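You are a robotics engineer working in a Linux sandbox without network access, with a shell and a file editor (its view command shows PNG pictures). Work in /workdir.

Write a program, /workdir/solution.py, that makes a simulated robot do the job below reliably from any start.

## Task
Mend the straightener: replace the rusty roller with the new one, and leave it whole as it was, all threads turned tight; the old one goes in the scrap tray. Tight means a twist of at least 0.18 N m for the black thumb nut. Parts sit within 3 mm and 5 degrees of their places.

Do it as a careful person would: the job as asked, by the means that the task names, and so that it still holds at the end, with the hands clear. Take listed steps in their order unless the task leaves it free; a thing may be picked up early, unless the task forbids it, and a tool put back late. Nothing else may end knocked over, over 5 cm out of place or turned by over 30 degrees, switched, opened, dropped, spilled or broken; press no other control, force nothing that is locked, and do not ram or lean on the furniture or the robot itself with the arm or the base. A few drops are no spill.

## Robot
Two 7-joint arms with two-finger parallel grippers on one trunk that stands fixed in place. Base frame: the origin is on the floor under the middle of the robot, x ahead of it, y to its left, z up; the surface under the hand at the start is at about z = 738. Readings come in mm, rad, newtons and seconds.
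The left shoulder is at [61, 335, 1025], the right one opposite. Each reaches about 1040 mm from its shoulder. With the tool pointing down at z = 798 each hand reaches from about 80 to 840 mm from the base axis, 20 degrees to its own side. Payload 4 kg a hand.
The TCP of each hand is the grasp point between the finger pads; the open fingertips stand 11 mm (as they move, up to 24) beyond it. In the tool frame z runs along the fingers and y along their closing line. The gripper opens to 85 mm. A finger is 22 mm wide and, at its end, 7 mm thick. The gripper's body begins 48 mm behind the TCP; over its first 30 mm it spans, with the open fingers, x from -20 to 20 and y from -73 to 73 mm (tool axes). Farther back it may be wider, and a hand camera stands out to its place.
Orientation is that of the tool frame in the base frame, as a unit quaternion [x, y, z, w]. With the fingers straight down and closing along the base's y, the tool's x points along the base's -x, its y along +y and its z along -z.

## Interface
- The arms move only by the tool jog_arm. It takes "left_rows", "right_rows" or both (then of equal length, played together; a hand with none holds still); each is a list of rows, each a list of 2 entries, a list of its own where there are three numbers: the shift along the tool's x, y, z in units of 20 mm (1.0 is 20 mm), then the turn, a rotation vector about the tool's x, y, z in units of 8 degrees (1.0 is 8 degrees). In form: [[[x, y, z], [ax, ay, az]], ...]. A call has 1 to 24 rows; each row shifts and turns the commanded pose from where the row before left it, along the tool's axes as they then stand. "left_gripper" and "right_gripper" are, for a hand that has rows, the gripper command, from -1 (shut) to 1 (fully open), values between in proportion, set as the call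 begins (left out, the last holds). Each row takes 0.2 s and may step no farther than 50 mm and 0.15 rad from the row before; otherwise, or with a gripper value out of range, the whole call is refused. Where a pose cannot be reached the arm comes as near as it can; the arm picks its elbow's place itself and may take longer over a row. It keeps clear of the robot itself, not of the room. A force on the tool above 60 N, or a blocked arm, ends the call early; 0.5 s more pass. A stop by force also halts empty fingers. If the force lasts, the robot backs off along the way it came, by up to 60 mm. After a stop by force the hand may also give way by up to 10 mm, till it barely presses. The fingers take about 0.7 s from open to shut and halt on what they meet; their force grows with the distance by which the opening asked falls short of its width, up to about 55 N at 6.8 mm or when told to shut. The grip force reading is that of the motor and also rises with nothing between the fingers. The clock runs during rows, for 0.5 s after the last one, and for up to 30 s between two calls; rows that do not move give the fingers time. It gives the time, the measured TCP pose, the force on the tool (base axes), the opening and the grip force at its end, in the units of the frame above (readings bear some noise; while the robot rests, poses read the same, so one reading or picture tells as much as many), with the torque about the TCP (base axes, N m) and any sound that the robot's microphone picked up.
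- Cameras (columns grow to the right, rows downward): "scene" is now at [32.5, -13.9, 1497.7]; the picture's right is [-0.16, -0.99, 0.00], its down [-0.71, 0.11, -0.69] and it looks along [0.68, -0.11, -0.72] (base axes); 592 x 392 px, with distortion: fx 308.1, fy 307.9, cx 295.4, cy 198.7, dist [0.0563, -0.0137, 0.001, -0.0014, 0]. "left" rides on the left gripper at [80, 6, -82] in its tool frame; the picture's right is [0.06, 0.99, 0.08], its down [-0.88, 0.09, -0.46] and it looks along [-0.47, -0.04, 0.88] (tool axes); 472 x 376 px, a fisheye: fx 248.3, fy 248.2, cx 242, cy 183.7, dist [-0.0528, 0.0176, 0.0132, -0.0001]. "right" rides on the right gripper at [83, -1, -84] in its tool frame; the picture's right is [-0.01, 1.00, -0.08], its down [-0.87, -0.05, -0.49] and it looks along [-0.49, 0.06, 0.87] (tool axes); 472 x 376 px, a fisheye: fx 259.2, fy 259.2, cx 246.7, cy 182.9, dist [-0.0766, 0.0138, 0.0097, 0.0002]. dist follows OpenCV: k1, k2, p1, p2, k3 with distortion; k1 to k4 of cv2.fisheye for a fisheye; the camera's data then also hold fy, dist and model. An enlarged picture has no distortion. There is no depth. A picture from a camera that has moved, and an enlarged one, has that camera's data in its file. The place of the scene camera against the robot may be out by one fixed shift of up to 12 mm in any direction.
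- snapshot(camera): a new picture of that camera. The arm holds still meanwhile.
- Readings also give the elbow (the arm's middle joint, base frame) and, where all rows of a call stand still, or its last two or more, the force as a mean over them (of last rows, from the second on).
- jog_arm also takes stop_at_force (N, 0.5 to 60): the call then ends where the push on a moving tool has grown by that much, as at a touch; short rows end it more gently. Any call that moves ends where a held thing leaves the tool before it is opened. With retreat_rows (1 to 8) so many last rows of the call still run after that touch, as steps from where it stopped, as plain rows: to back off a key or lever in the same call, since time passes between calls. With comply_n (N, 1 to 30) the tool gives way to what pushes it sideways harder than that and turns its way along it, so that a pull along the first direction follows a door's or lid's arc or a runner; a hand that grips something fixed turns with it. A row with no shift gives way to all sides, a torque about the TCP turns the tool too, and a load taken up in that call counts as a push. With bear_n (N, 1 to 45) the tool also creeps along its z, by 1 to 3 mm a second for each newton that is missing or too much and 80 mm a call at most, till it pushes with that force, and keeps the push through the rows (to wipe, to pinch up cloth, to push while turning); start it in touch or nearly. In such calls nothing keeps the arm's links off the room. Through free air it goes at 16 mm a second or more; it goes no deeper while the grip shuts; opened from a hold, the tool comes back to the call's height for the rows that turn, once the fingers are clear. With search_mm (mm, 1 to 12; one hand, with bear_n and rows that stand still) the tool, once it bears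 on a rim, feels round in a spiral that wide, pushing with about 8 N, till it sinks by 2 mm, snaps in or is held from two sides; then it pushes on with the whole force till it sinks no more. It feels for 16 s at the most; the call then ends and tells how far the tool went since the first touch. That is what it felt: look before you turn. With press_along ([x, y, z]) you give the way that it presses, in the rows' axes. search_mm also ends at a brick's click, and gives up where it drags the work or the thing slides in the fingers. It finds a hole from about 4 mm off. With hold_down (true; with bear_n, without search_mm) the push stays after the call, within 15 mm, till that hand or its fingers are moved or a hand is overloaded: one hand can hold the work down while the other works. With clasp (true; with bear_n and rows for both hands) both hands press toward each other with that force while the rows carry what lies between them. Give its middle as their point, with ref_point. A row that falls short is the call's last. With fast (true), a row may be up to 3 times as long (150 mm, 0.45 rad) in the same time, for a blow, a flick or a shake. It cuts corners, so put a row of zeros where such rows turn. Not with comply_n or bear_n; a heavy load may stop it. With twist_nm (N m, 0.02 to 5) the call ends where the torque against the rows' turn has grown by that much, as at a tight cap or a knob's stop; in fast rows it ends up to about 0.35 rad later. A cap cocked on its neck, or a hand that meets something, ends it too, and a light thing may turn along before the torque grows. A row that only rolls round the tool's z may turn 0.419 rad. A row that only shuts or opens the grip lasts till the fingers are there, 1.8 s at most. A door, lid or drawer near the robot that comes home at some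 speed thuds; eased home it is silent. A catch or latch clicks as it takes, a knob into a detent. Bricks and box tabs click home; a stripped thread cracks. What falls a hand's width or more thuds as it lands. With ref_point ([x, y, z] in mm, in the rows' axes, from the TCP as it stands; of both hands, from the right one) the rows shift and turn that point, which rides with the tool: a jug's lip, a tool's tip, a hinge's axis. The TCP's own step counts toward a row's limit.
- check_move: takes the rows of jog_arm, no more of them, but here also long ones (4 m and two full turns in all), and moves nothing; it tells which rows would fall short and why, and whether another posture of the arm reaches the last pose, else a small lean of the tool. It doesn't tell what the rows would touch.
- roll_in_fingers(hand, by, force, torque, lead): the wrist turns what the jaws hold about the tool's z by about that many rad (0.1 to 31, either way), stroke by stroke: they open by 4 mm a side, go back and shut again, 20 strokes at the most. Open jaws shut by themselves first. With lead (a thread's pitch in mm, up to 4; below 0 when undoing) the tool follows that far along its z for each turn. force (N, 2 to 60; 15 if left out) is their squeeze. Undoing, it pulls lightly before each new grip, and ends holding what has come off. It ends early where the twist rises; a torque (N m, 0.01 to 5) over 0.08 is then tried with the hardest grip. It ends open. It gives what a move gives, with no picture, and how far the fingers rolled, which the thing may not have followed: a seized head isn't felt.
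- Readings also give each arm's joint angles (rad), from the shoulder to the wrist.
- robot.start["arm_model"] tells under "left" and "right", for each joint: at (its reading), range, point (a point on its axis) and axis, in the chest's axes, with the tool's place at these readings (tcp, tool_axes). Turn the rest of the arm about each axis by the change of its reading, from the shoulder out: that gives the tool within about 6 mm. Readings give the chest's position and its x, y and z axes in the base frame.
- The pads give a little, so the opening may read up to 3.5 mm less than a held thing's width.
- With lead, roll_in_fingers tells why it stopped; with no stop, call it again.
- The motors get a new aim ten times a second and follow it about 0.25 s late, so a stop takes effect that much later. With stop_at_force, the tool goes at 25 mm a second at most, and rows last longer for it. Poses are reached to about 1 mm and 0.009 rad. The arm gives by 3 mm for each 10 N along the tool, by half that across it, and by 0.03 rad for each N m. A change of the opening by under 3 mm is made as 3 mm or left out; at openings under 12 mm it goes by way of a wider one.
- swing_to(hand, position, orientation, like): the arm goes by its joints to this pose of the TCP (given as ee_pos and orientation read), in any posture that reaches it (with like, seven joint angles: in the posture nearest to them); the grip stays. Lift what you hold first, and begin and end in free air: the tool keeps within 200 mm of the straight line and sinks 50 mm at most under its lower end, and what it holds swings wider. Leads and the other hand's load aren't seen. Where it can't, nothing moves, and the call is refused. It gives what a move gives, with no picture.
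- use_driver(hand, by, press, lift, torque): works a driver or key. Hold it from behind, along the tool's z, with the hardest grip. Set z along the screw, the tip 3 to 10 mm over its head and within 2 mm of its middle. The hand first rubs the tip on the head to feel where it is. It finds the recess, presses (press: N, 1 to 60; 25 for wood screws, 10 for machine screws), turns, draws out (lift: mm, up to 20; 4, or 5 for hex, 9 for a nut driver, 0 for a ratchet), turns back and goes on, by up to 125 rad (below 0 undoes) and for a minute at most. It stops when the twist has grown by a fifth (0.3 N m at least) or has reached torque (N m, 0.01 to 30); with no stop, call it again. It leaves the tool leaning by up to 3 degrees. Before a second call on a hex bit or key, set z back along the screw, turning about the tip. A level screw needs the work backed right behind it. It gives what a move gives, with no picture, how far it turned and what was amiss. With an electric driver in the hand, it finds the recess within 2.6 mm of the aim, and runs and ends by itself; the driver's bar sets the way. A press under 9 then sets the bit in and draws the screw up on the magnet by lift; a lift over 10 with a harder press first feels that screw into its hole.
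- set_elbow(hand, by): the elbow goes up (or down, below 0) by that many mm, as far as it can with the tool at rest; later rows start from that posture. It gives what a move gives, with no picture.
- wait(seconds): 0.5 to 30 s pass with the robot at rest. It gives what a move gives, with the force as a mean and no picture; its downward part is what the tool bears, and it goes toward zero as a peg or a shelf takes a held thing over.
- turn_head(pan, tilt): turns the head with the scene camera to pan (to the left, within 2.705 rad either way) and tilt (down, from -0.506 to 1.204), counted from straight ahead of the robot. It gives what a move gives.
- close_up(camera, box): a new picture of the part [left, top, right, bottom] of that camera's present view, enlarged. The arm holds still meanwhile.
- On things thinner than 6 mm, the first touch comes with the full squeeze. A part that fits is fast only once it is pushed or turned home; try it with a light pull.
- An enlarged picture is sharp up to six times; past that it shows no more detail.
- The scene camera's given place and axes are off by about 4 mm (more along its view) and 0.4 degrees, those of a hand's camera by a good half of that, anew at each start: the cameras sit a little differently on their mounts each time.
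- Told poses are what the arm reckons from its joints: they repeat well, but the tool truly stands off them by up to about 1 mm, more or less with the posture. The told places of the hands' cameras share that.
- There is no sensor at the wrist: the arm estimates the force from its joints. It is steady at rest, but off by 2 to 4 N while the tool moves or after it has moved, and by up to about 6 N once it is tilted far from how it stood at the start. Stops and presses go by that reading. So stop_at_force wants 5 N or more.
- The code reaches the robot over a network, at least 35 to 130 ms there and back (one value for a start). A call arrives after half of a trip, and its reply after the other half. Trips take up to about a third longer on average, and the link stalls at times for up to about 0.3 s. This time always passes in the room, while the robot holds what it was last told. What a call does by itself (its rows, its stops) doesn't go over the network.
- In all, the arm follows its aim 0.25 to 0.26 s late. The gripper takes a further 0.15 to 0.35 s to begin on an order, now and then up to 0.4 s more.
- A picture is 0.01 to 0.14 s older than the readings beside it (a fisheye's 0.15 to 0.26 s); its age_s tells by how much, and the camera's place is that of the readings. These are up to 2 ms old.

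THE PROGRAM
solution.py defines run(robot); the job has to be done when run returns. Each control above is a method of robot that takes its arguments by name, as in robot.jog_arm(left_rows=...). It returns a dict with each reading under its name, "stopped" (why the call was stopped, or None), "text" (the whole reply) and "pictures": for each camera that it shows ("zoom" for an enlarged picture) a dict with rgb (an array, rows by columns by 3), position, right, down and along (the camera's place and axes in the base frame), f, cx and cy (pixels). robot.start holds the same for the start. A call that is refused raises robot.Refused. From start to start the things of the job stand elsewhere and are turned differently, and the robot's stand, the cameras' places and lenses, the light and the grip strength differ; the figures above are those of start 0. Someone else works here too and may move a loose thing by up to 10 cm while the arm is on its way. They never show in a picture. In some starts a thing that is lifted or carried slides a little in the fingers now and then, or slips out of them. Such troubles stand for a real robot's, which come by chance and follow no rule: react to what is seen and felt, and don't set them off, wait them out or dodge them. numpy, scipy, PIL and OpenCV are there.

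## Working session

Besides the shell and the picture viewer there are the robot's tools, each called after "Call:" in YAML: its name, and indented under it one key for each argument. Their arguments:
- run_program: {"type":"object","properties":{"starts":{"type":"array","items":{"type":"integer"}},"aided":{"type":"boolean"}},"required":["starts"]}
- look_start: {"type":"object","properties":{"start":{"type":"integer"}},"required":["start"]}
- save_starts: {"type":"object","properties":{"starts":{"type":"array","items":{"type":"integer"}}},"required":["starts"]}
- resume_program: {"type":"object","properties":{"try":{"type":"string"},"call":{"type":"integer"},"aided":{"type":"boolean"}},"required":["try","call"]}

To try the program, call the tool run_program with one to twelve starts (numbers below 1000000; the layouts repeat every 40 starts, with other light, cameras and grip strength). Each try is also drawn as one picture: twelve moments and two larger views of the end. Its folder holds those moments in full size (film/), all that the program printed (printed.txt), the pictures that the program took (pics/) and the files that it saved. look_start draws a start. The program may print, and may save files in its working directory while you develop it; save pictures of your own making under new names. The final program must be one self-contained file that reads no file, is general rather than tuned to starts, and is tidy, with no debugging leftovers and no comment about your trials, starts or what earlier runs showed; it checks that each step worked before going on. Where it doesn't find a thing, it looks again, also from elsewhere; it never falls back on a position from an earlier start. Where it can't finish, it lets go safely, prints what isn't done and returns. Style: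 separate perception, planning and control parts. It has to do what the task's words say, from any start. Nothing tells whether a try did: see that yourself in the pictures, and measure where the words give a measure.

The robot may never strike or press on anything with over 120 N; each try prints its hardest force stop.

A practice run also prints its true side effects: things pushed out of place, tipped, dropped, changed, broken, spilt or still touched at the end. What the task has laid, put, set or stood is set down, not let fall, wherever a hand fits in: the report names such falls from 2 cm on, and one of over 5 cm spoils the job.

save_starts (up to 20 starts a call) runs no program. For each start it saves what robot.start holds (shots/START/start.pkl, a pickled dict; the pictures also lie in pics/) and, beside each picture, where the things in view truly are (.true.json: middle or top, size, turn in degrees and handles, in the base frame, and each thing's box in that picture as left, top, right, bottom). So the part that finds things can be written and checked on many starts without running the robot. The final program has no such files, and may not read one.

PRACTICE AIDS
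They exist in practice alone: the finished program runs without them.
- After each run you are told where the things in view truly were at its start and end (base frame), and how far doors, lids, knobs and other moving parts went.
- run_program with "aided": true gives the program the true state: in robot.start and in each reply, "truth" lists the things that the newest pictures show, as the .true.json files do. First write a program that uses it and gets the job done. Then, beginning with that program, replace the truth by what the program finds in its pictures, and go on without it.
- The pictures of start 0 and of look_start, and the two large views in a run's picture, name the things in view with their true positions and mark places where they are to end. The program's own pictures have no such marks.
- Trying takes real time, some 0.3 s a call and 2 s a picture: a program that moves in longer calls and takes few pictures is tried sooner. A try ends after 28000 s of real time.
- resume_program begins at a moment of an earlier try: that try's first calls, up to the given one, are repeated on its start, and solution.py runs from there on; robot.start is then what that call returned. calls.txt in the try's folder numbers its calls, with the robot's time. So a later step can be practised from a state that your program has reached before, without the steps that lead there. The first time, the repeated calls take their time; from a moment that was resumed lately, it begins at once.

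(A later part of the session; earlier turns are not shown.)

```bash
cd /workdir && cat src/b_percept.py
```

```text
# =============================================================================
# Perception
# =============================================================================

GRAIN = 0.015


class View:
    """A picture together with the pose of the camera that took it."""

    def __init__(self, picture, carrier=np.eye(3)):
        self.picture = picture
        self.rgb = np.asarray(picture["rgb"], np.float32)
        self.position = np.array(picture["position"], float)
        self.axes = np.column_stack([picture[key] for key in ("right", "down", "along")])
        self.carrier = carrier

    def placed(self, position, axes):
        view = copy.copy(self)
        view.position, view.axes = position, axes
        return view

    def corrected(self, error):
        """This view with the camera shifted and turned by six values in its carrier's axes."""
        turn = Rotation.from_rotvec(self.carrier @ error[3:], degrees=True).as_matrix()
        return self.placed(self.position + self.carrier @ error[:3], turn @ self.axes)

    def along_sight(self, points, z):
        """Where the lines of sight to these points reach a height."""
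        rays = points - self.position
        return self.position + rays * (z - self.position[2]) / rays[..., 2:]

    def project(self, points):
        x, y, z = np.moveaxis((np.asarray(points, float) - self.position) @ self.axes, -1, 0)
        model, d = self.picture.get("model"), self.picture.get("dist")
        if model == "fisheye":
            r = np.hypot(x, y) + 1e-9
            t = np.arctan2(r, z)
            gain = t * (1 + d[0] * t**2 + d[1] * t**4 + d[2] * t**6 + d[3] * t**8) / r
            x, y = x * gain, y * gain
        else:
            x, y = x / np.maximum(z, 1.0), y / np.maximum(z, 1.0)
            if d is not None:
                r2 = np.minimum(x * x + y * y, 3.0)
                gain = 1 + d[0] * r2 + d[1] * r2**2 + d[4] * r2**3
                x, y = (x * gain + 2 * d[2] * x * y + d[3] * (r2 + 2 * x * x),
                        y * gain + 2 * d[3] * x * y + d[2] * (r2 + 2 * y * y))
        f = self.picture["f"]
        return np.stack([self.picture["cx"] + f * x, self.picture["cy"] + self.picture.get("fy", f) * y], -1)

    def shows(self, points):
        pixels = self.project(points)
        return np.all((pixels >= 1) & (pixels <= np.array(self.rgb.shape[1::-1]) - 2), -1)

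    def colours(self, points):
        """The colours at a two-dimensional array of points."""
        pixels = self.project(points).astype(np.float32)
        return cv2.remap(self.rgb, pixels, None, cv2.INTER_CUBIC, borderMode=cv2.BORDER_REPLICATE).clip(0, 255)

    def pixel_size(self, point):
        """The mm that one pixel covers on a level surface at this point."""
        a, b, c = self.project(point + np.array([[0, 0, 0], [1, 0, 0], [0, 1, 0]]))
        return float(max(abs(np.linalg.det([b - a, c - a])), 1e-2) ** -0.5)

    def box_round(self, points):
        """A box of this picture, square if it fits, that holds the points."""
        size = np.array(self.rgb.shape[1::-1])
        pixels = self.project(points).clip(0, size)
        half = np.minimum(max(np.ptp(pixels, axis=0).max() / 2, size[0] / 12), size / 2)
        middle = np.clip((pixels.min(0) + pixels.max(0)) / 2, half, size - half)
        return [int(round(v)) for v in (*(middle - half), *(middle + half))]


def edges_of(rgb):
    """Each pixel's edge strength, and its edge's direction as a doubled-angle vector of about that length."""
    image = cv2.GaussianBlur(np.sqrt(rgb.clip(0) + 4), (0, 0), 0.9)
    gx, gy = (cv2.Sobel(image, cv2.CV_32F, *order, scale=1 / 8) for order in ((1, 0), (0, 1)))
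    xx, yy, xy = (gx * gx).sum(-1), (gy * gy).sum(-1), (gx * gy).sum(-1)
    return xx + yy, np.dstack([xx - yy, 2 * xy])


def correlate(edges, kernel):
    return sum(cv2.filter2D(edges[..., i], -1, kernel[..., i], borderType=cv2.BORDER_CONSTANT) for i in range(2))


class TopView:
    """A picture redrawn as a square patch of a level plane, seen from straight above."""

    def __init__(self, view, centre, half, finest=0.12):
        self.centre = np.array(centre, float)
        self.step = max(view.pixel_size(self.centre) * 0.85, half / 400, finest)
        self.count = int(half / self.step)
        index = np.arange(2 * self.count + 1)
        self.grid = self.point(np.stack(np.meshgrid(index, index), -1))
        self.rgb = view.colours(self.grid)
        self.shown = view.shows(self.grid)
        strength, directions = edges_of(self.rgb)
        self.edges = directions * (self.shown / (strength + GRAIN))[..., None]

    def point(self, cell):
        flat = (np.asarray(cell, float) - self.count) * self.step
        return self.centre + np.concatenate([flat, np.zeros_like(flat[..., :1])], -1)

    def cell(self, points):
        return (np.asarray(points) - self.centre)[..., :2] / self.step + self.count

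    def value(self, image, points):
        """What an image of this patch holds at these points."""
        columns, rows = np.round(self.cell(points)).clip(0, 2 * self.count).astype(int).T
        return image[rows, columns]

    def circle_scores(self, radius):
        """For each cell, the share of a circle round it that runs along edges."""
        r = radius / self.step
        span = np.arange(-int(r + 3), int(r + 3) + 1)
        x, y = np.meshgrid(span, span)
        band = np.exp(-(np.hypot(x, y) - r) ** 2)
        kernel = band / band.sum() * np.exp(2j * np.arctan2(y, x))
        return correlate(self.edges, np.dstack([kernel.real, kernel.imag]))

    def blob_scores(self, width):
        """For each cell, the least by which a patch of this width differs from its surroundings, up to 1."""
        image = cv2.GaussianBlur(np.log(self.rgb + 20), (0, 0), 0.15 * width / self.step)
        shifts = np.round(spokes(12)[:, :2] * 0.85 * width / self.step).astype(int)
        return np.min([np.linalg.norm(image - np.roll(image, shift, (0, 1)), axis=-1) for shift in shifts], 0).clip(0, 1)

    def peaks(self, scores, spacing, most):
        """The best local maxima, as (score, point)."""
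        size = 2 * max(1, int(spacing / self.step)) + 1
        rows, columns = np.nonzero((scores >= cv2.dilate(scores, np.ones((size, size)))) & (scores > 0.1))
        order = np.argsort(-scores[rows, columns])[:most]
        return [(float(scores[rows[i], columns[i]]), self.point((columns[i], rows[i]))) for i in order]


def spokes(count):
    angles = np.linspace(0, 2 * np.pi, count, endpoint=False)
    return np.stack([np.cos(angles), np.sin(angles), np.zeros(count)], -1)


def outline(centre, radius):
    return np.asarray(centre, float) + radius * spokes(12)


def is_yellow(rgb):
    r, g, b = np.moveaxis(rgb, -1, 0)
    return (r > 60) & (g > 0.55 * r) & (g < 1.12 * r) & (b < 0.72 * g)


def is_red(rgb):
    r, g, b = np.moveaxis(rgb, -1, 0)
    return (r > 60) & (g < 0.55 * r) & (b < 0.6 * r) & (g - b < 0.2 * r)


def is_brown(rgb):
    r, g, b = np.moveaxis(rgb, -1, 0)
    return (r > 25) & (g < 0.8 * r) & (b < 0.7 * r) & (r - g > 0.7 * (g - b))


def is_brassy(rgb):
    return is_yellow(rgb) | (rgb.min(-1) > 215)


def is_grey(rgb):
    return np.ptp(rgb, axis=-1) < 0.27 * (rgb.max(-1) + 10)


def centre_on_edges(view, centre, radii):
    """Move the centre of concentric level circles till they lie on the picture's edges."""
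    centre = np.array(centre, float)
    pixel = max(view.pixel_size(centre), 0.12)
    rays = spokes(60)
    for reach in (5 * pixel, 3 * pixel):
        offsets = np.arange(-reach - pixel, reach + pixel, pixel / 4)
        nearness = np.exp(-(offsets / reach) ** 2)
        found, strengths = [], []
        for radius in radii:
            profile = np.sqrt(view.colours(centre + rays[:, None] * (radius + offsets)[:, None]) + 4)
            slope = np.linalg.norm(np.gradient(cv2.GaussianBlur(profile, (13, 1), 2.5), axis=1), axis=-1)
            best = (slope * nearness).argmax(1)
            found.append(offsets[best])
            strengths.append(np.minimum(slope[np.arange(len(rays)), best] / 0.08, 1.0))
        found, strengths = np.array(found), np.array(strengths)
        fit = least_squares(lambda p: (strengths * (rays[:, :2] @ p[:2] + p[2:, None] - found)).ravel(),
                            np.zeros(2 + len(radii)), loss="soft_l1", f_scale=0.3 * pixel)
        centre[:2] += fit.x[:2]
    return centre


def find_rings(view, ring, around, spread):
    """Top faces of upright rings of about this size near a point at that face's height, best first."""
    top = TopView(view, around, spread + ring.width / 2 + 3, finest=0.25)
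    sizes = np.outer((0.97, 1.0, 1.03), ring.radii)
    scores = np.sqrt([top.circle_scores(bore).clip(0) * top.circle_scores(rim).clip(0) for bore, rim in sizes])
    return [centre_on_edges(view, point, sizes[top.value(scores.argmax(0), point)])
            for score, point in top.peaks(scores.max(0), ring.width / 2, 12)
            if score > 0.42 and flat_distance(point, around) <= spread]


def match_pattern(model, seen):
    """The origin, yaw and scale that lay a level pattern of points on those seen."""
    flat_model, flat_seen = ((points - points.mean(0)) @ (1, 1j, 0) for points in (model, seen))
    turn = np.vdot(flat_model, flat_seen) / np.vdot(flat_model, flat_model)
    yaw, scale = np.degrees(np.angle(turn)), abs(turn)
    return seen.mean(0) - scale * about_z(yaw) @ model.mean(0), yaw, scale


def find_plate_holes(view, around, spread, scale=1.0, doubt=0.2):
    """The five pin holes of a level plate, in the order of SEATS, or None."""
    top = TopView(view, around, spread + 75, finest=0.3)
    size = int(22 / top.step) | 1
    on_yellow = cv2.blur(is_yellow(top.rgb).astype(np.float32), (size, size)) > 0.2
    sizes = scale * np.linspace(1 - 0.6 * doubt, 1 + 0.6 * doubt, 5)
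    scores = np.max([top.circle_scores(PIN_HOLE * size) for size in sizes], axis=0) * np.where(on_yellow, 1, 0.6)
    peaks = top.peaks(scores, 5, 40)
    points = np.array([point for _, point in peaks])
    best_score, best = 0.4, None
    for first, second in itertools.permutations(points, 2):
        size = flat_distance(first, second) / (SEATS[1, 0] - SEATS[0, 0])
        if abs(size / scale - 1) > doubt:
            continue
        expected = first + size * (SEATS - SEATS[0]) @ about_z(bearing(second - first)).T
        gaps = np.linalg.norm(expected[:, None] - points, axis=-1)
        matches = gaps.argmin(1)
        score = np.mean([peaks[i][0] for i in matches])
        if gaps.min(1).max() < 1.5 + top.step and top.value(on_yellow, expected).sum() >= 2 and score > best_score:
            best_score, best = score, (points[matches], size)
    if best is None:
        return None
    return np.array([centre_on_edges(view, hole, (PIN_HOLE * best[1],)) for hole in best[0]])


def find_part(view, shape, near, spread):
    """The places of upright parts of this shape that stand near a point, at its height."""
    lift = shape.height * UP
    if shape.bore:
        return [Place(top - lift) for top in find_rings(view, shape, near + lift, spread)]
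    holes = find_plate_holes(view, near + lift, spread, shape.length / PLATE.length, doubt=0.04)
    if holes is None:
        return []
    top, yaw, _ = match_pattern(SEATS, holes)
    return [Place(top - lift, yaw)]


def find_patch(view, around, spread, has_colour, lengths, widths):
    """The place of a level, oblong patch of one colour, or None."""
    top = TopView(view, around, spread + lengths[1] / 2, finest=0.8)
    mask = cv2.morphologyEx((has_colour(top.rgb) & top.shown).astype(np.uint8), cv2.MORPH_OPEN, np.ones((3, 3)))
    contours, _ = cv2.findContours(mask, cv2.RETR_EXTERNAL, cv2.CHAIN_APPROX_SIMPLE)
    for contour in sorted(contours, key=cv2.contourArea, reverse=True):
        cell, (length, width), yaw = cv2.minAreaRect(contour)
        if width > length:
            length, width, yaw = width, length, yaw + 90
        if (lengths[0] < length * top.step < lengths[1] and widths[0] < width * top.step < widths[1]
                and cv2.contourArea(contour) > 0.6 * length * width):
            return Place(top.point(cell), yaw)
    return None


def find_plate_roughly(view, around, spread):
    return find_patch(view, around, spread, is_yellow, (140, 250), (30, 90))


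def find_tray(view, around, spread):
    return find_patch(view, around, spread, is_red, (110, 175), (85, 145))


def colour_share(view, has_colour, centre, inner, outer):
    """The share of a level ring-shaped band that has a colour."""
    return float(has_colour(view.colours(centre + np.linspace(inner, outer, 5)[:, None, None] * spokes(48))).mean())


def crossing_of_sights(sightings):
    """The point nearest to several lines of sight, each given as (view, point on it)."""
    rays = [(point - view.position) / np.linalg.norm(point - view.position) for view, point in sightings]
    across = [np.eye(3) - np.outer(ray, ray) for ray in rays]
    return np.linalg.solve(sum(across), sum(m @ point for m, (_, point) in zip(across, sightings)))


def fit_camera_error(sightings, z):
    """A hand camera's error on its mount, and the true holes, from views of the same holes at a known height."""
    rays = [(holes - view.position) @ view.axes for view, holes in sightings]

    def holes_seen(error):
        views = [view.corrected(error) for view, _ in sightings]
        return np.array([view.along_sight(view.position + ray @ view.axes.T, z) for view, ray in zip(views, rays)])

    def misfit(error):
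        holes = holes_seen(error)
        return np.concatenate([(holes - holes.mean(0)).ravel() / 0.5, error[:3] / 2.5, error[3:] / 0.25])

    error = least_squares(misfit, np.zeros(6)).x
    return error, holes_seen(error).mean(0)


def ring_edges(ring, middle, axis, eye):
    """The edges of a ring that show from a point, as short pieces: their middles and their runs."""
    sight = unit(eye - middle)
    side = unit(np.cross(axis, sight) + 1e-9)
    axes = np.array([np.cross(side, axis), side, axis])
    rays, shares = spokes(48), np.linspace(0.05, 0.95, 10)[:, None]
    circles = [(ring.bore / 2, z) for z in (-ring.height / 2, ring.height / 2)]
    points, runs = [], []
    for radius, bottom, top in ring.tiers:
        circles += [(radius, bottom), (radius, top)]
        points += [(0, y, bottom) + shares * (top - bottom) * UP for y in (-radius, radius)]
        runs += [np.tile((top - bottom) / len(shares) * UP, (2 * len(shares), 1))]
    points = np.vstack(points + [radius * rays + z * UP for radius, z in circles])
    runs = np.vstack(runs + [2 * np.pi * radius / len(rays) * np.roll(rays, -12, 0) for radius, _ in circles])
    toward_eye = points[:, None] + np.arange(0.3, ring.width, 0.7)[:, None] * (axes @ sight)
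    r, z = np.hypot(toward_eye[..., 0], toward_eye[..., 1]), toward_eye[..., 2]
    hidden = np.any([(ring.bore / 2 < r) & (r < radius) & (bottom < z) & (z < top)
                     for radius, bottom, top in ring.tiers], axis=(0, 2))
    return middle + points[~hidden] @ axes, runs[~hidden] @ axes


def ring_axes(ring, count=160):
    """Directions, spread evenly, that cover all the ways in which a ring can lie."""
    z = np.linspace(1, -1, count)
    turn = np.pi * (3 - 5 ** 0.5) * np.arange(count)
    axes = np.stack([np.sqrt(1 - z * z) * np.cos(turn), np.sqrt(1 - z * z) * np.sin(turn), z], -1)
    return axes if ring.neck_width else axes[z >= 0]


class RingMatcher:
    """Compares a patch of a picture, redrawn so that a ring is so many cells wide, with that ring's edges."""

    def __init__(self, view, ring, around, spread, cells):
        self.view, self.ring = view, ring
        self.top = TopView(view, around, spread + ring.width, finest=ring.width / cells)
        strength, directions = edges_of(self.top.rgb)
        around = np.sum(directions * cv2.GaussianBlur(directions, (0, 0), 3), -1) / (strength + 1e-6) ** 2
        sharpness = (1 - around).clip(0, 1) * self.top.shown / (cv2.dilate(strength, np.ones((3, 3))) + GRAIN)
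        self.crests = 1.8 * cv2.GaussianBlur(directions * sharpness[..., None], (0, 0), 0.6)

    def drawing(self, middle, axis):
        """The cells on a ring's edges, and the edges' doubled-angle directions, weighted by their lengths."""
        points, runs = ring_edges(self.ring, middle, axis, self.view.position)
        starts, ends = self.top.cell(self.view.along_sight(np.array([points, points + runs]), self.top.centre[2]))
        runs = (ends - starts) @ (1, 1j) * self.top.step
        girth = np.pi * self.ring.width * (self.view.position - self.top.centre)[2] / (self.view.position - middle)[2]
        weights = -abs(runs) * np.exp(2j * np.angle(runs)) / np.sqrt(abs(runs).sum() * girth)
        return starts, np.stack([weights.real, weights.imag], -1)

    def matches(self, cells, weights):
        return np.sum(weights * cv2.remap(self.crests, cells[None].astype(np.float32), None, cv2.INTER_LINEAR)[0], -1)

    def score(self, middle, axis):
        return self.matches(*self.drawing(middle, axis)).sum()

    def wholeness(self, middle, axis):
        """How well the worse half of a ring's eight sectors matches."""
        cells, weights = self.drawing(middle, axis)
        sectors = (np.angle((cells - cells.mean(0)) @ (1, 1j), deg=True) // 45).astype(int) % 8
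        found, sought = (np.bincount(sectors, values) for values in (self.matches(cells, weights), np.hypot(*weights.T)))
        return np.sort(found / sought)[:4].mean()

    def scores(self, middle, axis):
        """The score of a ring in this pose, which shows in the patch's middle, when shifted to each cell."""
        cells, weights = self.drawing(middle, axis)
        cells = np.round(cells).astype(int) - self.top.count
        half = abs(cells).max()
        kernel = np.zeros((2 * half + 1, 2 * half + 1, 2), np.float32)
        np.add.at(kernel, (cells[:, 1] + half, cells[:, 0] + half), weights)
        return correlate(self.crests, kernel)


def refine_ring(views, ring, middle, axis, cells):
    """The best score, middle and axis near a guess."""
    matchers = [RingMatcher(view, ring, middle, 0, cells) for view in views]
    corners = np.concatenate([middle, ring.width / 3 * axis]) + np.eye(7, 6) * (1, 1, 3, 1, 1, 1) * ring.width / cells
    fit = minimize(lambda x: -sum(matcher.score(x[:3], unit(x[3:])) for matcher in matchers), corners[-1],
                   method="Nelder-Mead", options={"initial_simplex": corners, "xatol": 0.1, "fatol": 0.002})
    return -fit.fun, fit.x[:3], unit(fit.x[3:])


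def judge_ring(view, ring, middle, axis, cells):
    """The score, wholeness and middle of the ring that fits one view best near a guess."""
    score, middle, axis = refine_ring([view], ring, middle, axis, cells)
    return score, RingMatcher(view, ring, middle, 0, cells).wholeness(middle, axis), middle


def spot_rings(view, ring, around, spread):
    """The middles of what may be rings, lying in any way on the table or over it near a point, best first."""
    around = around + ring.height / 2 * UP
    matcher = RingMatcher(view, ring, around, spread, 24)
    poses = list(itertools.product(around[2] + np.array([3, 35, 65]), ring_axes(ring)))
    best, choice = 0, 0
    for index, (z, axis) in enumerate(poses):
        scores = matcher.scores(view.along_sight(around, z), axis)
        best, choice = np.maximum(best, scores), np.where(scores > best, index, choice)
    guesses, blobs = [], 0.4 * matcher.top.blob_scores(ring.width)
    for _, point in matcher.top.peaks(best + blobs, ring.width / 2, 25):
        z, axis = poses[matcher.top.value(choice, point)]
        score, wholeness, middle = judge_ring(view, ring, view.along_sight(point, z), axis, 28)
        guesses.append((score * wholeness + matcher.top.value(blobs, point), middle))
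    return [middle for merit, middle in best_first(guesses) if merit > 0.3]


def fit_ring(views, ring, near, table_z):
    """The wholeness, middle and axis of the best fitting ring, lying in any way, within 20 mm of a vertical line."""
    shifts, guesses = np.arange(-20, 20.1, ring.width / 24), []
    for z in table_z + np.arange(10, 100, 25):
        centre = at_height(near, z)
        matchers = [RingMatcher(view, ring, centre, 25, 28) for view in views]
        middles = centre + np.array(list(itertools.product(shifts, shifts, range(-12, 13, 3))))
        seen_at = [view.along_sight(middles, z) for view in views]
        for axis in ring_axes(ring):
            scores = np.min([m.top.value(m.scores(centre, axis), points) for m, points in zip(matchers, seen_at)], 0)
            guesses.append((scores.max(), middles[scores.argmax()], axis))
    guesses = best_first(refine_ring(views, ring, *pose, 28) for _, *pose in best_first(guesses)[:10])
    _, middle, axis = guesses[0]
    flipped = refine_ring(views, ring, middle + ring.neck_height * axis, -axis, 28)
    _, middle, axis = best_first(refine_ring(views, ring, *pose, 56) for _, *pose in guesses[:3] + [flipped])[0]
    return min(judge_ring(view, ring, middle, axis, 56)[1] for view in views), middle, axis


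def fit_plate(views, plate, near):
    """The middle, axis and yaw of a plate that lies roughly level near a point, or None."""
    seen = [find_plate_holes(view, near, 35, plate.length / PLATE.length) for view in views]
    if any(holes is None for holes in seen):
        return None
    holes = np.array([crossing_of_sights(list(zip(views, points))) for points in zip(*seen)])
    normal = np.linalg.svd(holes - holes.mean(0))[2][2]
    top, yaw, _ = match_pattern(SEATS, holes)
    return top - plate.height / 2 * UP, normal, yaw


def settle(shape, table_z, middle, axis, yaw=None):
    """A fitted pose as a place, made upright and put on the table if it nearly is."""
    if axis[2] < 0 and not shape.neck_width:
        axis = -axis
    if np.hypot(*axis[:2]) < (0.4 if shape.bore else 0.06):
        axis = np.sign(axis[2]) * UP
    foot = middle - shape.height / 2 * axis
    if abs(foot[2] - shape.sag(axis) - table_z) < 6:
        foot[2] = table_z + shape.sag(axis)
    return Place(foot, yaw, axis)


def spot_part(view, shape, around, spread):
    """Points near which a part of this shape may lie, seen in a wide look at a point of the table."""
    if shape.bore:
        yield from (place.middle(shape) for place in find_part(view, shape, around, spread))
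        yield from spot_rings(view, shape, around, spread)
    elif rough := find_plate_roughly(view, around + 40 * UP, spread):
        yield rough.foot


def fit_part(views, shape, near, table_z):
    """A part that lies in any way near a point, from two views, as (sureness, place), or None."""
    if not shape.bore:
        pose = fit_plate(views, shape, near)
        return pose and (1.0, settle(shape, table_z, *pose))
    if shape.is_plain_ring:
        standing = [find_part(view, shape, at_height(near, table_z), 20) for view in views]
        for one, other in itertools.product(*standing):
            if flat_distance(one.foot, other.foot) < 2.5:
                return 1.0, one
    wholeness, *pose = fit_ring(views, shape, near, table_z)
    return (wholeness, settle(shape, table_z, *pose)) if wholeness > 0.2 else None


class BareTable:
    """How much plain table top lies round each point near the straightener."""

    def __init__(self, view, around):
        self.top = TopView(view, around, 450, finest=2.0)
        image = cv2.GaussianBlur(np.log(self.top.rgb + 20), (0, 0), 1.2)
        steps = cv2.morphologyEx(image, cv2.MORPH_GRADIENT, np.ones((3, 3))).max(-1)
        _, regions = cv2.connectedComponents(((steps < 0.1) & self.top.shown).astype(np.uint8), connectivity=4)
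        table = 1 + np.bincount(self.top.value(regions, around + 150 * spokes(72)), minlength=2)[1:].argmax()
        self.distances = cv2.distanceTransform((regions == table).astype(np.uint8), cv2.DIST_L2, 5) * self.top.step

    def room(self, points):
        return float(self.top.value(self.distances, points).min())
```

```bash
cd /workdir && cat src/c_plan.py
```

```text
# =============================================================================
# Planning
# A hand's place is that of its pinch: the point on the tool's axis, a little
# short of the fingertips, at which it holds the low parts of this job.
# =============================================================================

SIDES = {"left": 1, "right": -1}
PINCH, FINGERTIP, WRIST = 18.0, 24.0, -309.5
UPPER_ARM, FOREARM, REACH, ROLL_RANGE = 421.0, 314.0, 724.0, 125.0
LEANS = (0, 3, 6, 9, 12, 16, 20, 25, 30)
LEAN_BACK, LEAN_FORTH = -35, 60
JAW_GAP = 4.5
SEARCH_SPREAD = 170.0
CAMERA = np.array([82.0, 0.0, -83.0 - PINCH])
FREE_SIGHT = np.array([-0.22, 0.0, 0.975])


@dataclass(frozen=True)
class Stance:
    """Where a hand's camera side points, how far its fingers lean that way, and how far that way they grip a part."""
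    heading: float
    lean: float = 0.0
    shift: float = 0.0

    @property
    def axes(self):
        return about_z(self.heading) @ np.diag([1.0, -1.0, -1.0]) @ about_y(self.lean)

    @property
    def tip_depth(self):
        """How far the lowest corner of the fingers lies under the pinch."""
        lean = np.radians(self.lean)
        return (FINGERTIP - PINCH) * np.cos(lean) + 11 * abs(np.sin(lean))

    def pinch_for(self, shape, place):
        """The pinch that takes a part which lies here."""
        foot = place.foot + self.shift * about_z(self.heading)[:, 0]
        if place.tilt == 0:
            return foot + (self.tip_depth + max(2.0, shape.height - 12)) * UP
        waist = foot + (shape.height + shape.neck_height) / 2 * place.axis
        return at_height(waist, max(waist[2], foot[2] - shape.sag(place.axis) + self.tip_depth + 2))

    def opening_for(self, shape, place):
        return shape.span(place.axis, self.axes[:, 1]) + 2 * JAW_GAP


@dataclass(frozen=True)
class Block:
    """An upright obstacle: a rectangle, widened all round by a radius, that reaches up to its top."""
    top: np.ndarray
    radius: float = 0.0
    yaw: float = 0.0
    length: float = 0.0
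    width: float = 0.0

    def gap(self, points):
        local = (points - self.top) @ about_z(self.yaw)
        aside = np.linalg.norm((abs(local[:, :2]) - (self.length / 2, self.width / 2)).clip(0), axis=1)
        return np.min(aside[local[:, 2] < 1] - self.radius, initial=np.inf)


@dataclass(frozen=True)
class Site:
    """Where a hand takes or leaves a part, what stands near, and how much farther off the place may prove to be."""
    shape: Shape
    place: Place
    blocks: list
    doubt: float = 0.0


def least_gap(blocks, points):
    return min((block.gap(points) for block in blocks), default=np.inf)


def tray_walls(tray):
    rim, yaw = tray.foot, tray.yaw
    along, across = about_z(yaw).T[:2]
    return ([Block(rim + side * along * (TRAY_LENGTH / 2 - 5), 3, yaw, width=TRAY_WIDTH) for side in (-1, 1)]
            + [Block(rim + side * across * (TRAY_WIDTH / 2 - 5), 3, yaw, length=TRAY_LENGTH) for side in (-1, 1)])


def hand_outline(opening):
    """The lower edges of pads, finger links, knuckles, body and camera, in tool axes from the pinch."""
    steps = ((11, 0, 0), (11, 7, 0), (7.5, 13, 7), (11, 7, 25), (7.5, 13, 25), (15, 28, 42), (20, 45, 68))
    points = [(x, side * (opening / 2 + out), FINGERTIP - PINCH - up)
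              for half, out, up in steps for x in np.linspace(-half, half, 5) for side in (-1, 1)]
    return np.vstack([points, outline(-95 * UP, 40), outline(CAMERA + 18 * UP, 25)])


def shoulder(side):
    return np.array([60.0, 330.0 * SIDES[side], 1025.0])


def azimuth(side, point):
    return bearing(point - shoulder(side))


def reaches(side, pinch, stance, spare=0.0):
    """Whether an arm, with its elbow up, gets to this pose well within the ranges of its joints."""
    _, closing, fingers = stance.axes.T
    wrist = pinch + (WRIST - PINCH) * fingers - shoulder(side)
    span, hinge = np.linalg.norm(wrist), np.cross(UP, wrist)
    if not (280 < span <= REACH - spare and np.linalg.norm(hinge) > 170
            and abs(stance.heading - azimuth(side, pinch)) <= ROLL_RANGE):
        return False
    droop = np.arccos((span**2 + FOREARM**2 - UPPER_ARM**2) / (2 * span * FOREARM))
    forearm = Rotation.from_rotvec(droop * unit(hinge)).apply(wrist)
    bend = np.cross(forearm, fingers)
    return (15 < angle_between(forearm, fingers) < 112 and angle_between(bend, hinge) < 90
            and angle_between(bend, -closing) < 150)


def best_stance(side, site, wish, travel_z):
    """The stance with most room for the fingers, as (merit, stance), or None. The wish may leave the heading open."""
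    ahead = azimuth(side, site.place.foot)
    options = []
    for heading in ahead + np.arange(-120, 121, 5) if wish.heading is None else [nearest_turn(wish.heading, ahead)]:
        stance = replace(wish, heading=heading)
        pinch = stance.pinch_for(site.shape, site.place)
        if reaches(side, pinch, stance) and reaches(side, at_height(pinch, travel_z), stance, site.doubt):
            hand = hand_outline(stance.opening_for(site.shape, site.place))
            gap = least_gap(site.blocks, pinch + hand @ stance.axes.T)
            if gap > 1.5:
                awkwardness = abs(heading - ahead) / 150 + abs(stance.lean) / 4 + abs(stance.shift) / 2
                options.append((min(gap, 10) - awkwardness, stance))
    return max(options, key=lambda option: option[0], default=None)


def plan_carry(side, sites, grips, travel_z):
    """A stance for each site, or None: the best of the first few grips that work. A grip is a wish for each site."""
    plans = []
    for grip in grips:
        options = (best_stance(side, site, wish, travel_z) for site, wish in zip(sites, grip))
        options = list(itertools.takewhile(bool, options))
        if len(options) == len(sites):
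            merits, stances = zip(*options)
            plans.append((sum(merits), stances))
        if len(plans) == 3:
            break
    return best_first(plans)[0][1] if plans else None


def level_grips(shape, places, leans):
    """The grips that keep a part upright from place to place, and a plate turned as the places say."""
    twists = (None,) if shape.bore else (0, 180)
    shifts = (0, 3, -3) if shape.is_plain_ring else (0,)
    return [[Stance(None if twist is None else place.yaw - twist, lean, shift) for place in places]
            for lean, twist, shift in itertools.product(leans, twists, shifts)]


def righting_grips(place, spot, share):
    """The grips that bring a part to a spot and take away this share of its tilt, or of as much as a hand can."""
    if place.yaw is None and place.tilt in (0, 180):
        tilts = {None: place.tilt}
    else:
        ahead = bearing(place.axis) if place.yaw is None else place.yaw
        tilt = np.degrees(np.arctan2(place.axis @ about_z(ahead)[:, 0], place.axis[2]))
        tilts = {ahead: tilt, ahead + 180: -tilt}
    ends = [None] if spot.yaw is None else [spot.yaw, spot.yaw + 180]
    grips = []
    for lean, heading, end in itertools.product(sorted(range(LEAN_BACK, LEAN_FORTH + 1, 5), key=abs), tilts, ends):
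        turn = share * np.clip(tilts[heading], LEAN_BACK - LEAN_FORTH, LEAN_FORTH - LEAN_BACK)
        if LEAN_BACK <= lean + turn <= LEAN_FORTH:
            grips.append([Stance(heading, lean), Stance(end, lean + turn)])
    return grips


def clearing_grips(shape, place, spot):
    """The grips, off centre and askew too, that bring a part to a spot as it lies. A tilted ring then points aside."""
    if not shape.bore:
        headings = [(place.yaw + first, spot.yaw + last) for first in (0, 180) for last in (0, 180)]
    elif place.tilt in (0, 180):
        headings = [(None, None)]
    else:
        headings = [(bearing(place.axis) + skew, aside + skew)
                    for skew in (0, 180, 90, -90, 30, -30, 60, -60, 120, -120, 150, -150) for aside in (90, -90)]
    shift = 5 + shape.length / 5
    return [[Stance(heading, lean, side * shift) for heading in pair]
            for pair, lean, side in itertools.product(headings, (0, 15, -15), (0, 1, -1))]


def plan_drag(side, site, travel_z):
    """Where and how shut fingers can bear on a part, and the way that draws it clear of its neighbours, or None."""
    middle = site.place.middle(site.shape)
    top = Place(middle + site.shape.span(site.place.axis, UP) / 2 * UP)
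    stances = plan_carry(side, [Site(Shape(0, 0), top, site.blocks)], [[Stance(None, lean)] for lean in LEANS], travel_z)
    way = max(45 * spokes(24), key=lambda way: sum(least_gap(site.blocks, middle + [t * way]) for t in (0.3, 1)))
    return stances and (top.foot, stances[0], way)


def plan_spin(side, pinch):
    """The two ends, anticlockwise one first, of a long turn of the hand about a vertical line through the pinch."""
    ahead = azimuth(side, pinch)
    for lean in LEANS:
        for half in (110, 75, 60, 45) if lean > 9 else (110, 75, 60):
            ends = Stance(ahead + half, lean), Stance(ahead - half, lean)
            if all(reaches(side, pinch, end) for end in ends):
                return ends
    raise Trouble("the straightener is out of reach")


def plan_look(side, target, distance, travel_z, turn=0.0, shifts=(0,)):
    """Poses, side by side, from which the hand's camera sees a point past the fingers. Empty if out of reach."""
    for lean in (0, 10, 20, 30, 40):
        stance = Stance(azimuth(side, target) + turn, lean)
        sight = stance.axes @ FREE_SIGHT
        pinch = target - stance.axes @ CAMERA - distance * sight
        pinch = pinch + sight * max(travel_z - pinch[2], target[2] + distance - 120 - pinch[2], 0) / sight[2]
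        poses = [(pinch + shift * stance.axes[:, 1], stance) for shift in shifts]
        if all(reaches(side, *pose) for pose in poses):
            return poses
    return []


@dataclass(eq=False)
class Part:
    """A part with its seat and, while it is off it, the place where it was last known. A lost one has left that."""
    name: str
    shape: Shape
    seat: Place
    post_top: float
    has_colour: Callable
    place: Place = None
    lost: bool = False

    def lose(self, near):
        self.place, self.lost = Place(near, self.seat.yaw), True

    def block(self, place):
        top = place.foot + self.shape.height * UP
        if self.shape.bore:
            return Block(top, self.shape.width / 2)
        return Block(top, 0, place.yaw, self.shape.length, self.shape.width)


class Bench:
    """What is known of the work place: the straightener, its parts, the tray and the free table."""

    def __init__(self, holes, scene):
        top, self.yaw, self.scale = match_pattern(SEATS, holes)
        self.centre = top - PLATE_TOP * self.scale * UP
        self.table_z = self.centre[2]
        self.travel_z = self.height(PLATE_TOP + NUT.height) + 30
        self.table = BareTable(scene, self.centre)
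        self.pins = [at_height(hole, self.table_z) for hole in holes]
        self.studs = [self.point(self.scale * stud) for stud in STUDS]
        self.tray = self.tray_doubt = None
        self.parts, self.clutter = [], []
        self.plate = self.add_part("top plate", PLATE, is_yellow, self.centre, PLATE_FOOT, STUD_TOP)
        self.nuts = [self.add_part(f"{order} thumb nut", NUT, is_grey, stud, PLATE_TOP, STUD_TOP)
                     for order, stud in zip(("first", "second"), self.studs)]
        self.new = self.add_part("new roller", ROLLER, is_grey, self.pins[0], ROLLER_FOOT, PIN_TOP)
        self.rusty = self.spacer = None

    def height(self, nominal):
        return self.table_z + self.scale * nominal

    def above(self, point, nominal):
        return at_height(point, self.height(nominal))

    def point(self, local):
        return self.centre + about_z(self.yaw) @ local

    def add_part(self, name, shape, has_colour, post, foot, post_top):
        seat = Place(self.above(post, foot), None if shape.bore else self.yaw)
        self.parts.append(Part(name, shape.scaled(self.scale), seat, self.height(post_top), has_colour))
        return self.parts[-1]

    def note_rust(self, pin):
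        self.spacer = self.add_part("spacer", SPACER, is_brassy, pin, SPACER_FOOT, PIN_TOP)
        self.rusty = self.add_part("rusty roller", ROLLER, is_brown, pin, ROLLER_FOOT, PIN_TOP)
        self.new.seat = self.rusty.seat

    def blocks(self, but):
        """All that stands on the table, but for one part."""
        k = self.scale
        blocks = [Block(self.above(self.centre, top), 0, self.yaw, k * length, k * width)
                  for length, width, top in BASE_TIERS]
        for posts, tiers in ((self.pins, ((SPACER_FOOT, 15), (PLATE_FOOT, 9), (PIN_TOP, 4))),
                             (self.studs, ((PLATE_FOOT, 8), (STUD_TOP, 3)))):
            blocks += [Block(self.above(post, top), k * radius) for post in posts for top, radius in tiers]
        blocks += [part.block(part.place or part.seat) for part in self.parts if part is not but]
        if self.tray:
            blocks += tray_walls(self.tray)
        return blocks + self.clutter

    def site(self, part, place):
        """The site for taking or leaving a part; what stands on its own pin is not in the way."""
        blocks = [block for block in self.blocks(part) if block.length or flat_distance(block.top, place.foot) > 3]
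        return Site(part.shape, place, blocks, self.tray_doubt if self.is_in_tray(place) else 0.0)

    def tray_floor(self):
        return Place(at_height(self.tray.foot, self.table_z + TRAY_FLOOR))

    def is_in_tray(self, place):
        x, y, z = (place.foot - self.tray.foot) @ about_z(self.tray.yaw)
        return abs(x) < TRAY_LENGTH / 2 - 10 and abs(y) < TRAY_WIDTH / 2 - 10 and z < 0

    def is_on_table(self, place):
        return place.tilt == 0 and abs(place.foot[2] - self.table_z) < 0.5

    def can_lie_at(self, part, place):
        """Whether a part at this place is outside all known things, with the table or one of them close under it."""
        shape, blocks = part.shape, self.blocks(part)
        under = place.foot - (shape.sag(place.axis) + 12) * UP
        if shape.bore and least_gap(blocks, place.middle(shape)[None]) <= 0:
            return False
        if under[2] < self.table_z:
            return under[2] > self.table_z - 20
        return least_gap(blocks, under[None]) < shape.width + shape.length / 2

    def is_known_ring(self, view, point, but):
        """Whether the line of sight to a point meets a known round thing other than a part and its pin."""
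        feet = [(part.place or part.seat).foot for part in self.parts if part.shape.bore and part is not but]
        feet += [self.point(self.scale * bolt) for bolt in BOLTS]
        if self.plate.place:
            feet += [self.above(post, SPACER_FOOT) for post in self.pins + self.studs]
        return any(flat_distance(view.along_sight(point, foot[2] + 5), foot) < 8
                   for foot in feet if flat_distance(foot, but.seat.foot) > 3)

    def free_places(self, part, near, sides):
        """Some free places on the table that these hands reach, in front of a point of the straightener."""
        front = about_z(nearest_turn(self.yaw + 90, 180, 180))[:, 0]
        wanted = at_height(near, self.table_z) + (125 if part is self.plate else 215) * front
        spine = np.linspace(-0.5, 0.5, 9)[:, None] * part.shape.length * about_z(self.yaw)[:, 0]
        blocks, half, spots = self.blocks(part), part.shape.width / 2, []
        for x, y in sorted(itertools.product(range(-300, 301, 15), repeat=2), key=np.linalg.norm):
            spot = wanted + (x, y, 0)
            if (len(spots) < 6 and all(flat_distance(spot, other) > 70 for other in spots)
                    and self.table.room(spot + spine) > half + 30 and least_gap(blocks, spot + spine) > half + 45
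                    and all(reaches(side, spot + 200 * UP, Stance(0)) for side in sides)):
                spots.append(spot)
        return [Place(spot, part.seat.yaw) for spot in spots]

    def search_points(self):
        """Points from which looks of SEARCH_SPREAD cover the table round the straightener."""
        shifts = [(0, -170), (-200, -150), (0, 170), (-200, 150), (100, 0)]
        shifts += [(x, side * y) for y in (400, 650) for side in (-1, 1) for x in (0, -200)]
        return [self.centre + (x, y, 0) for x, y in shifts]
```

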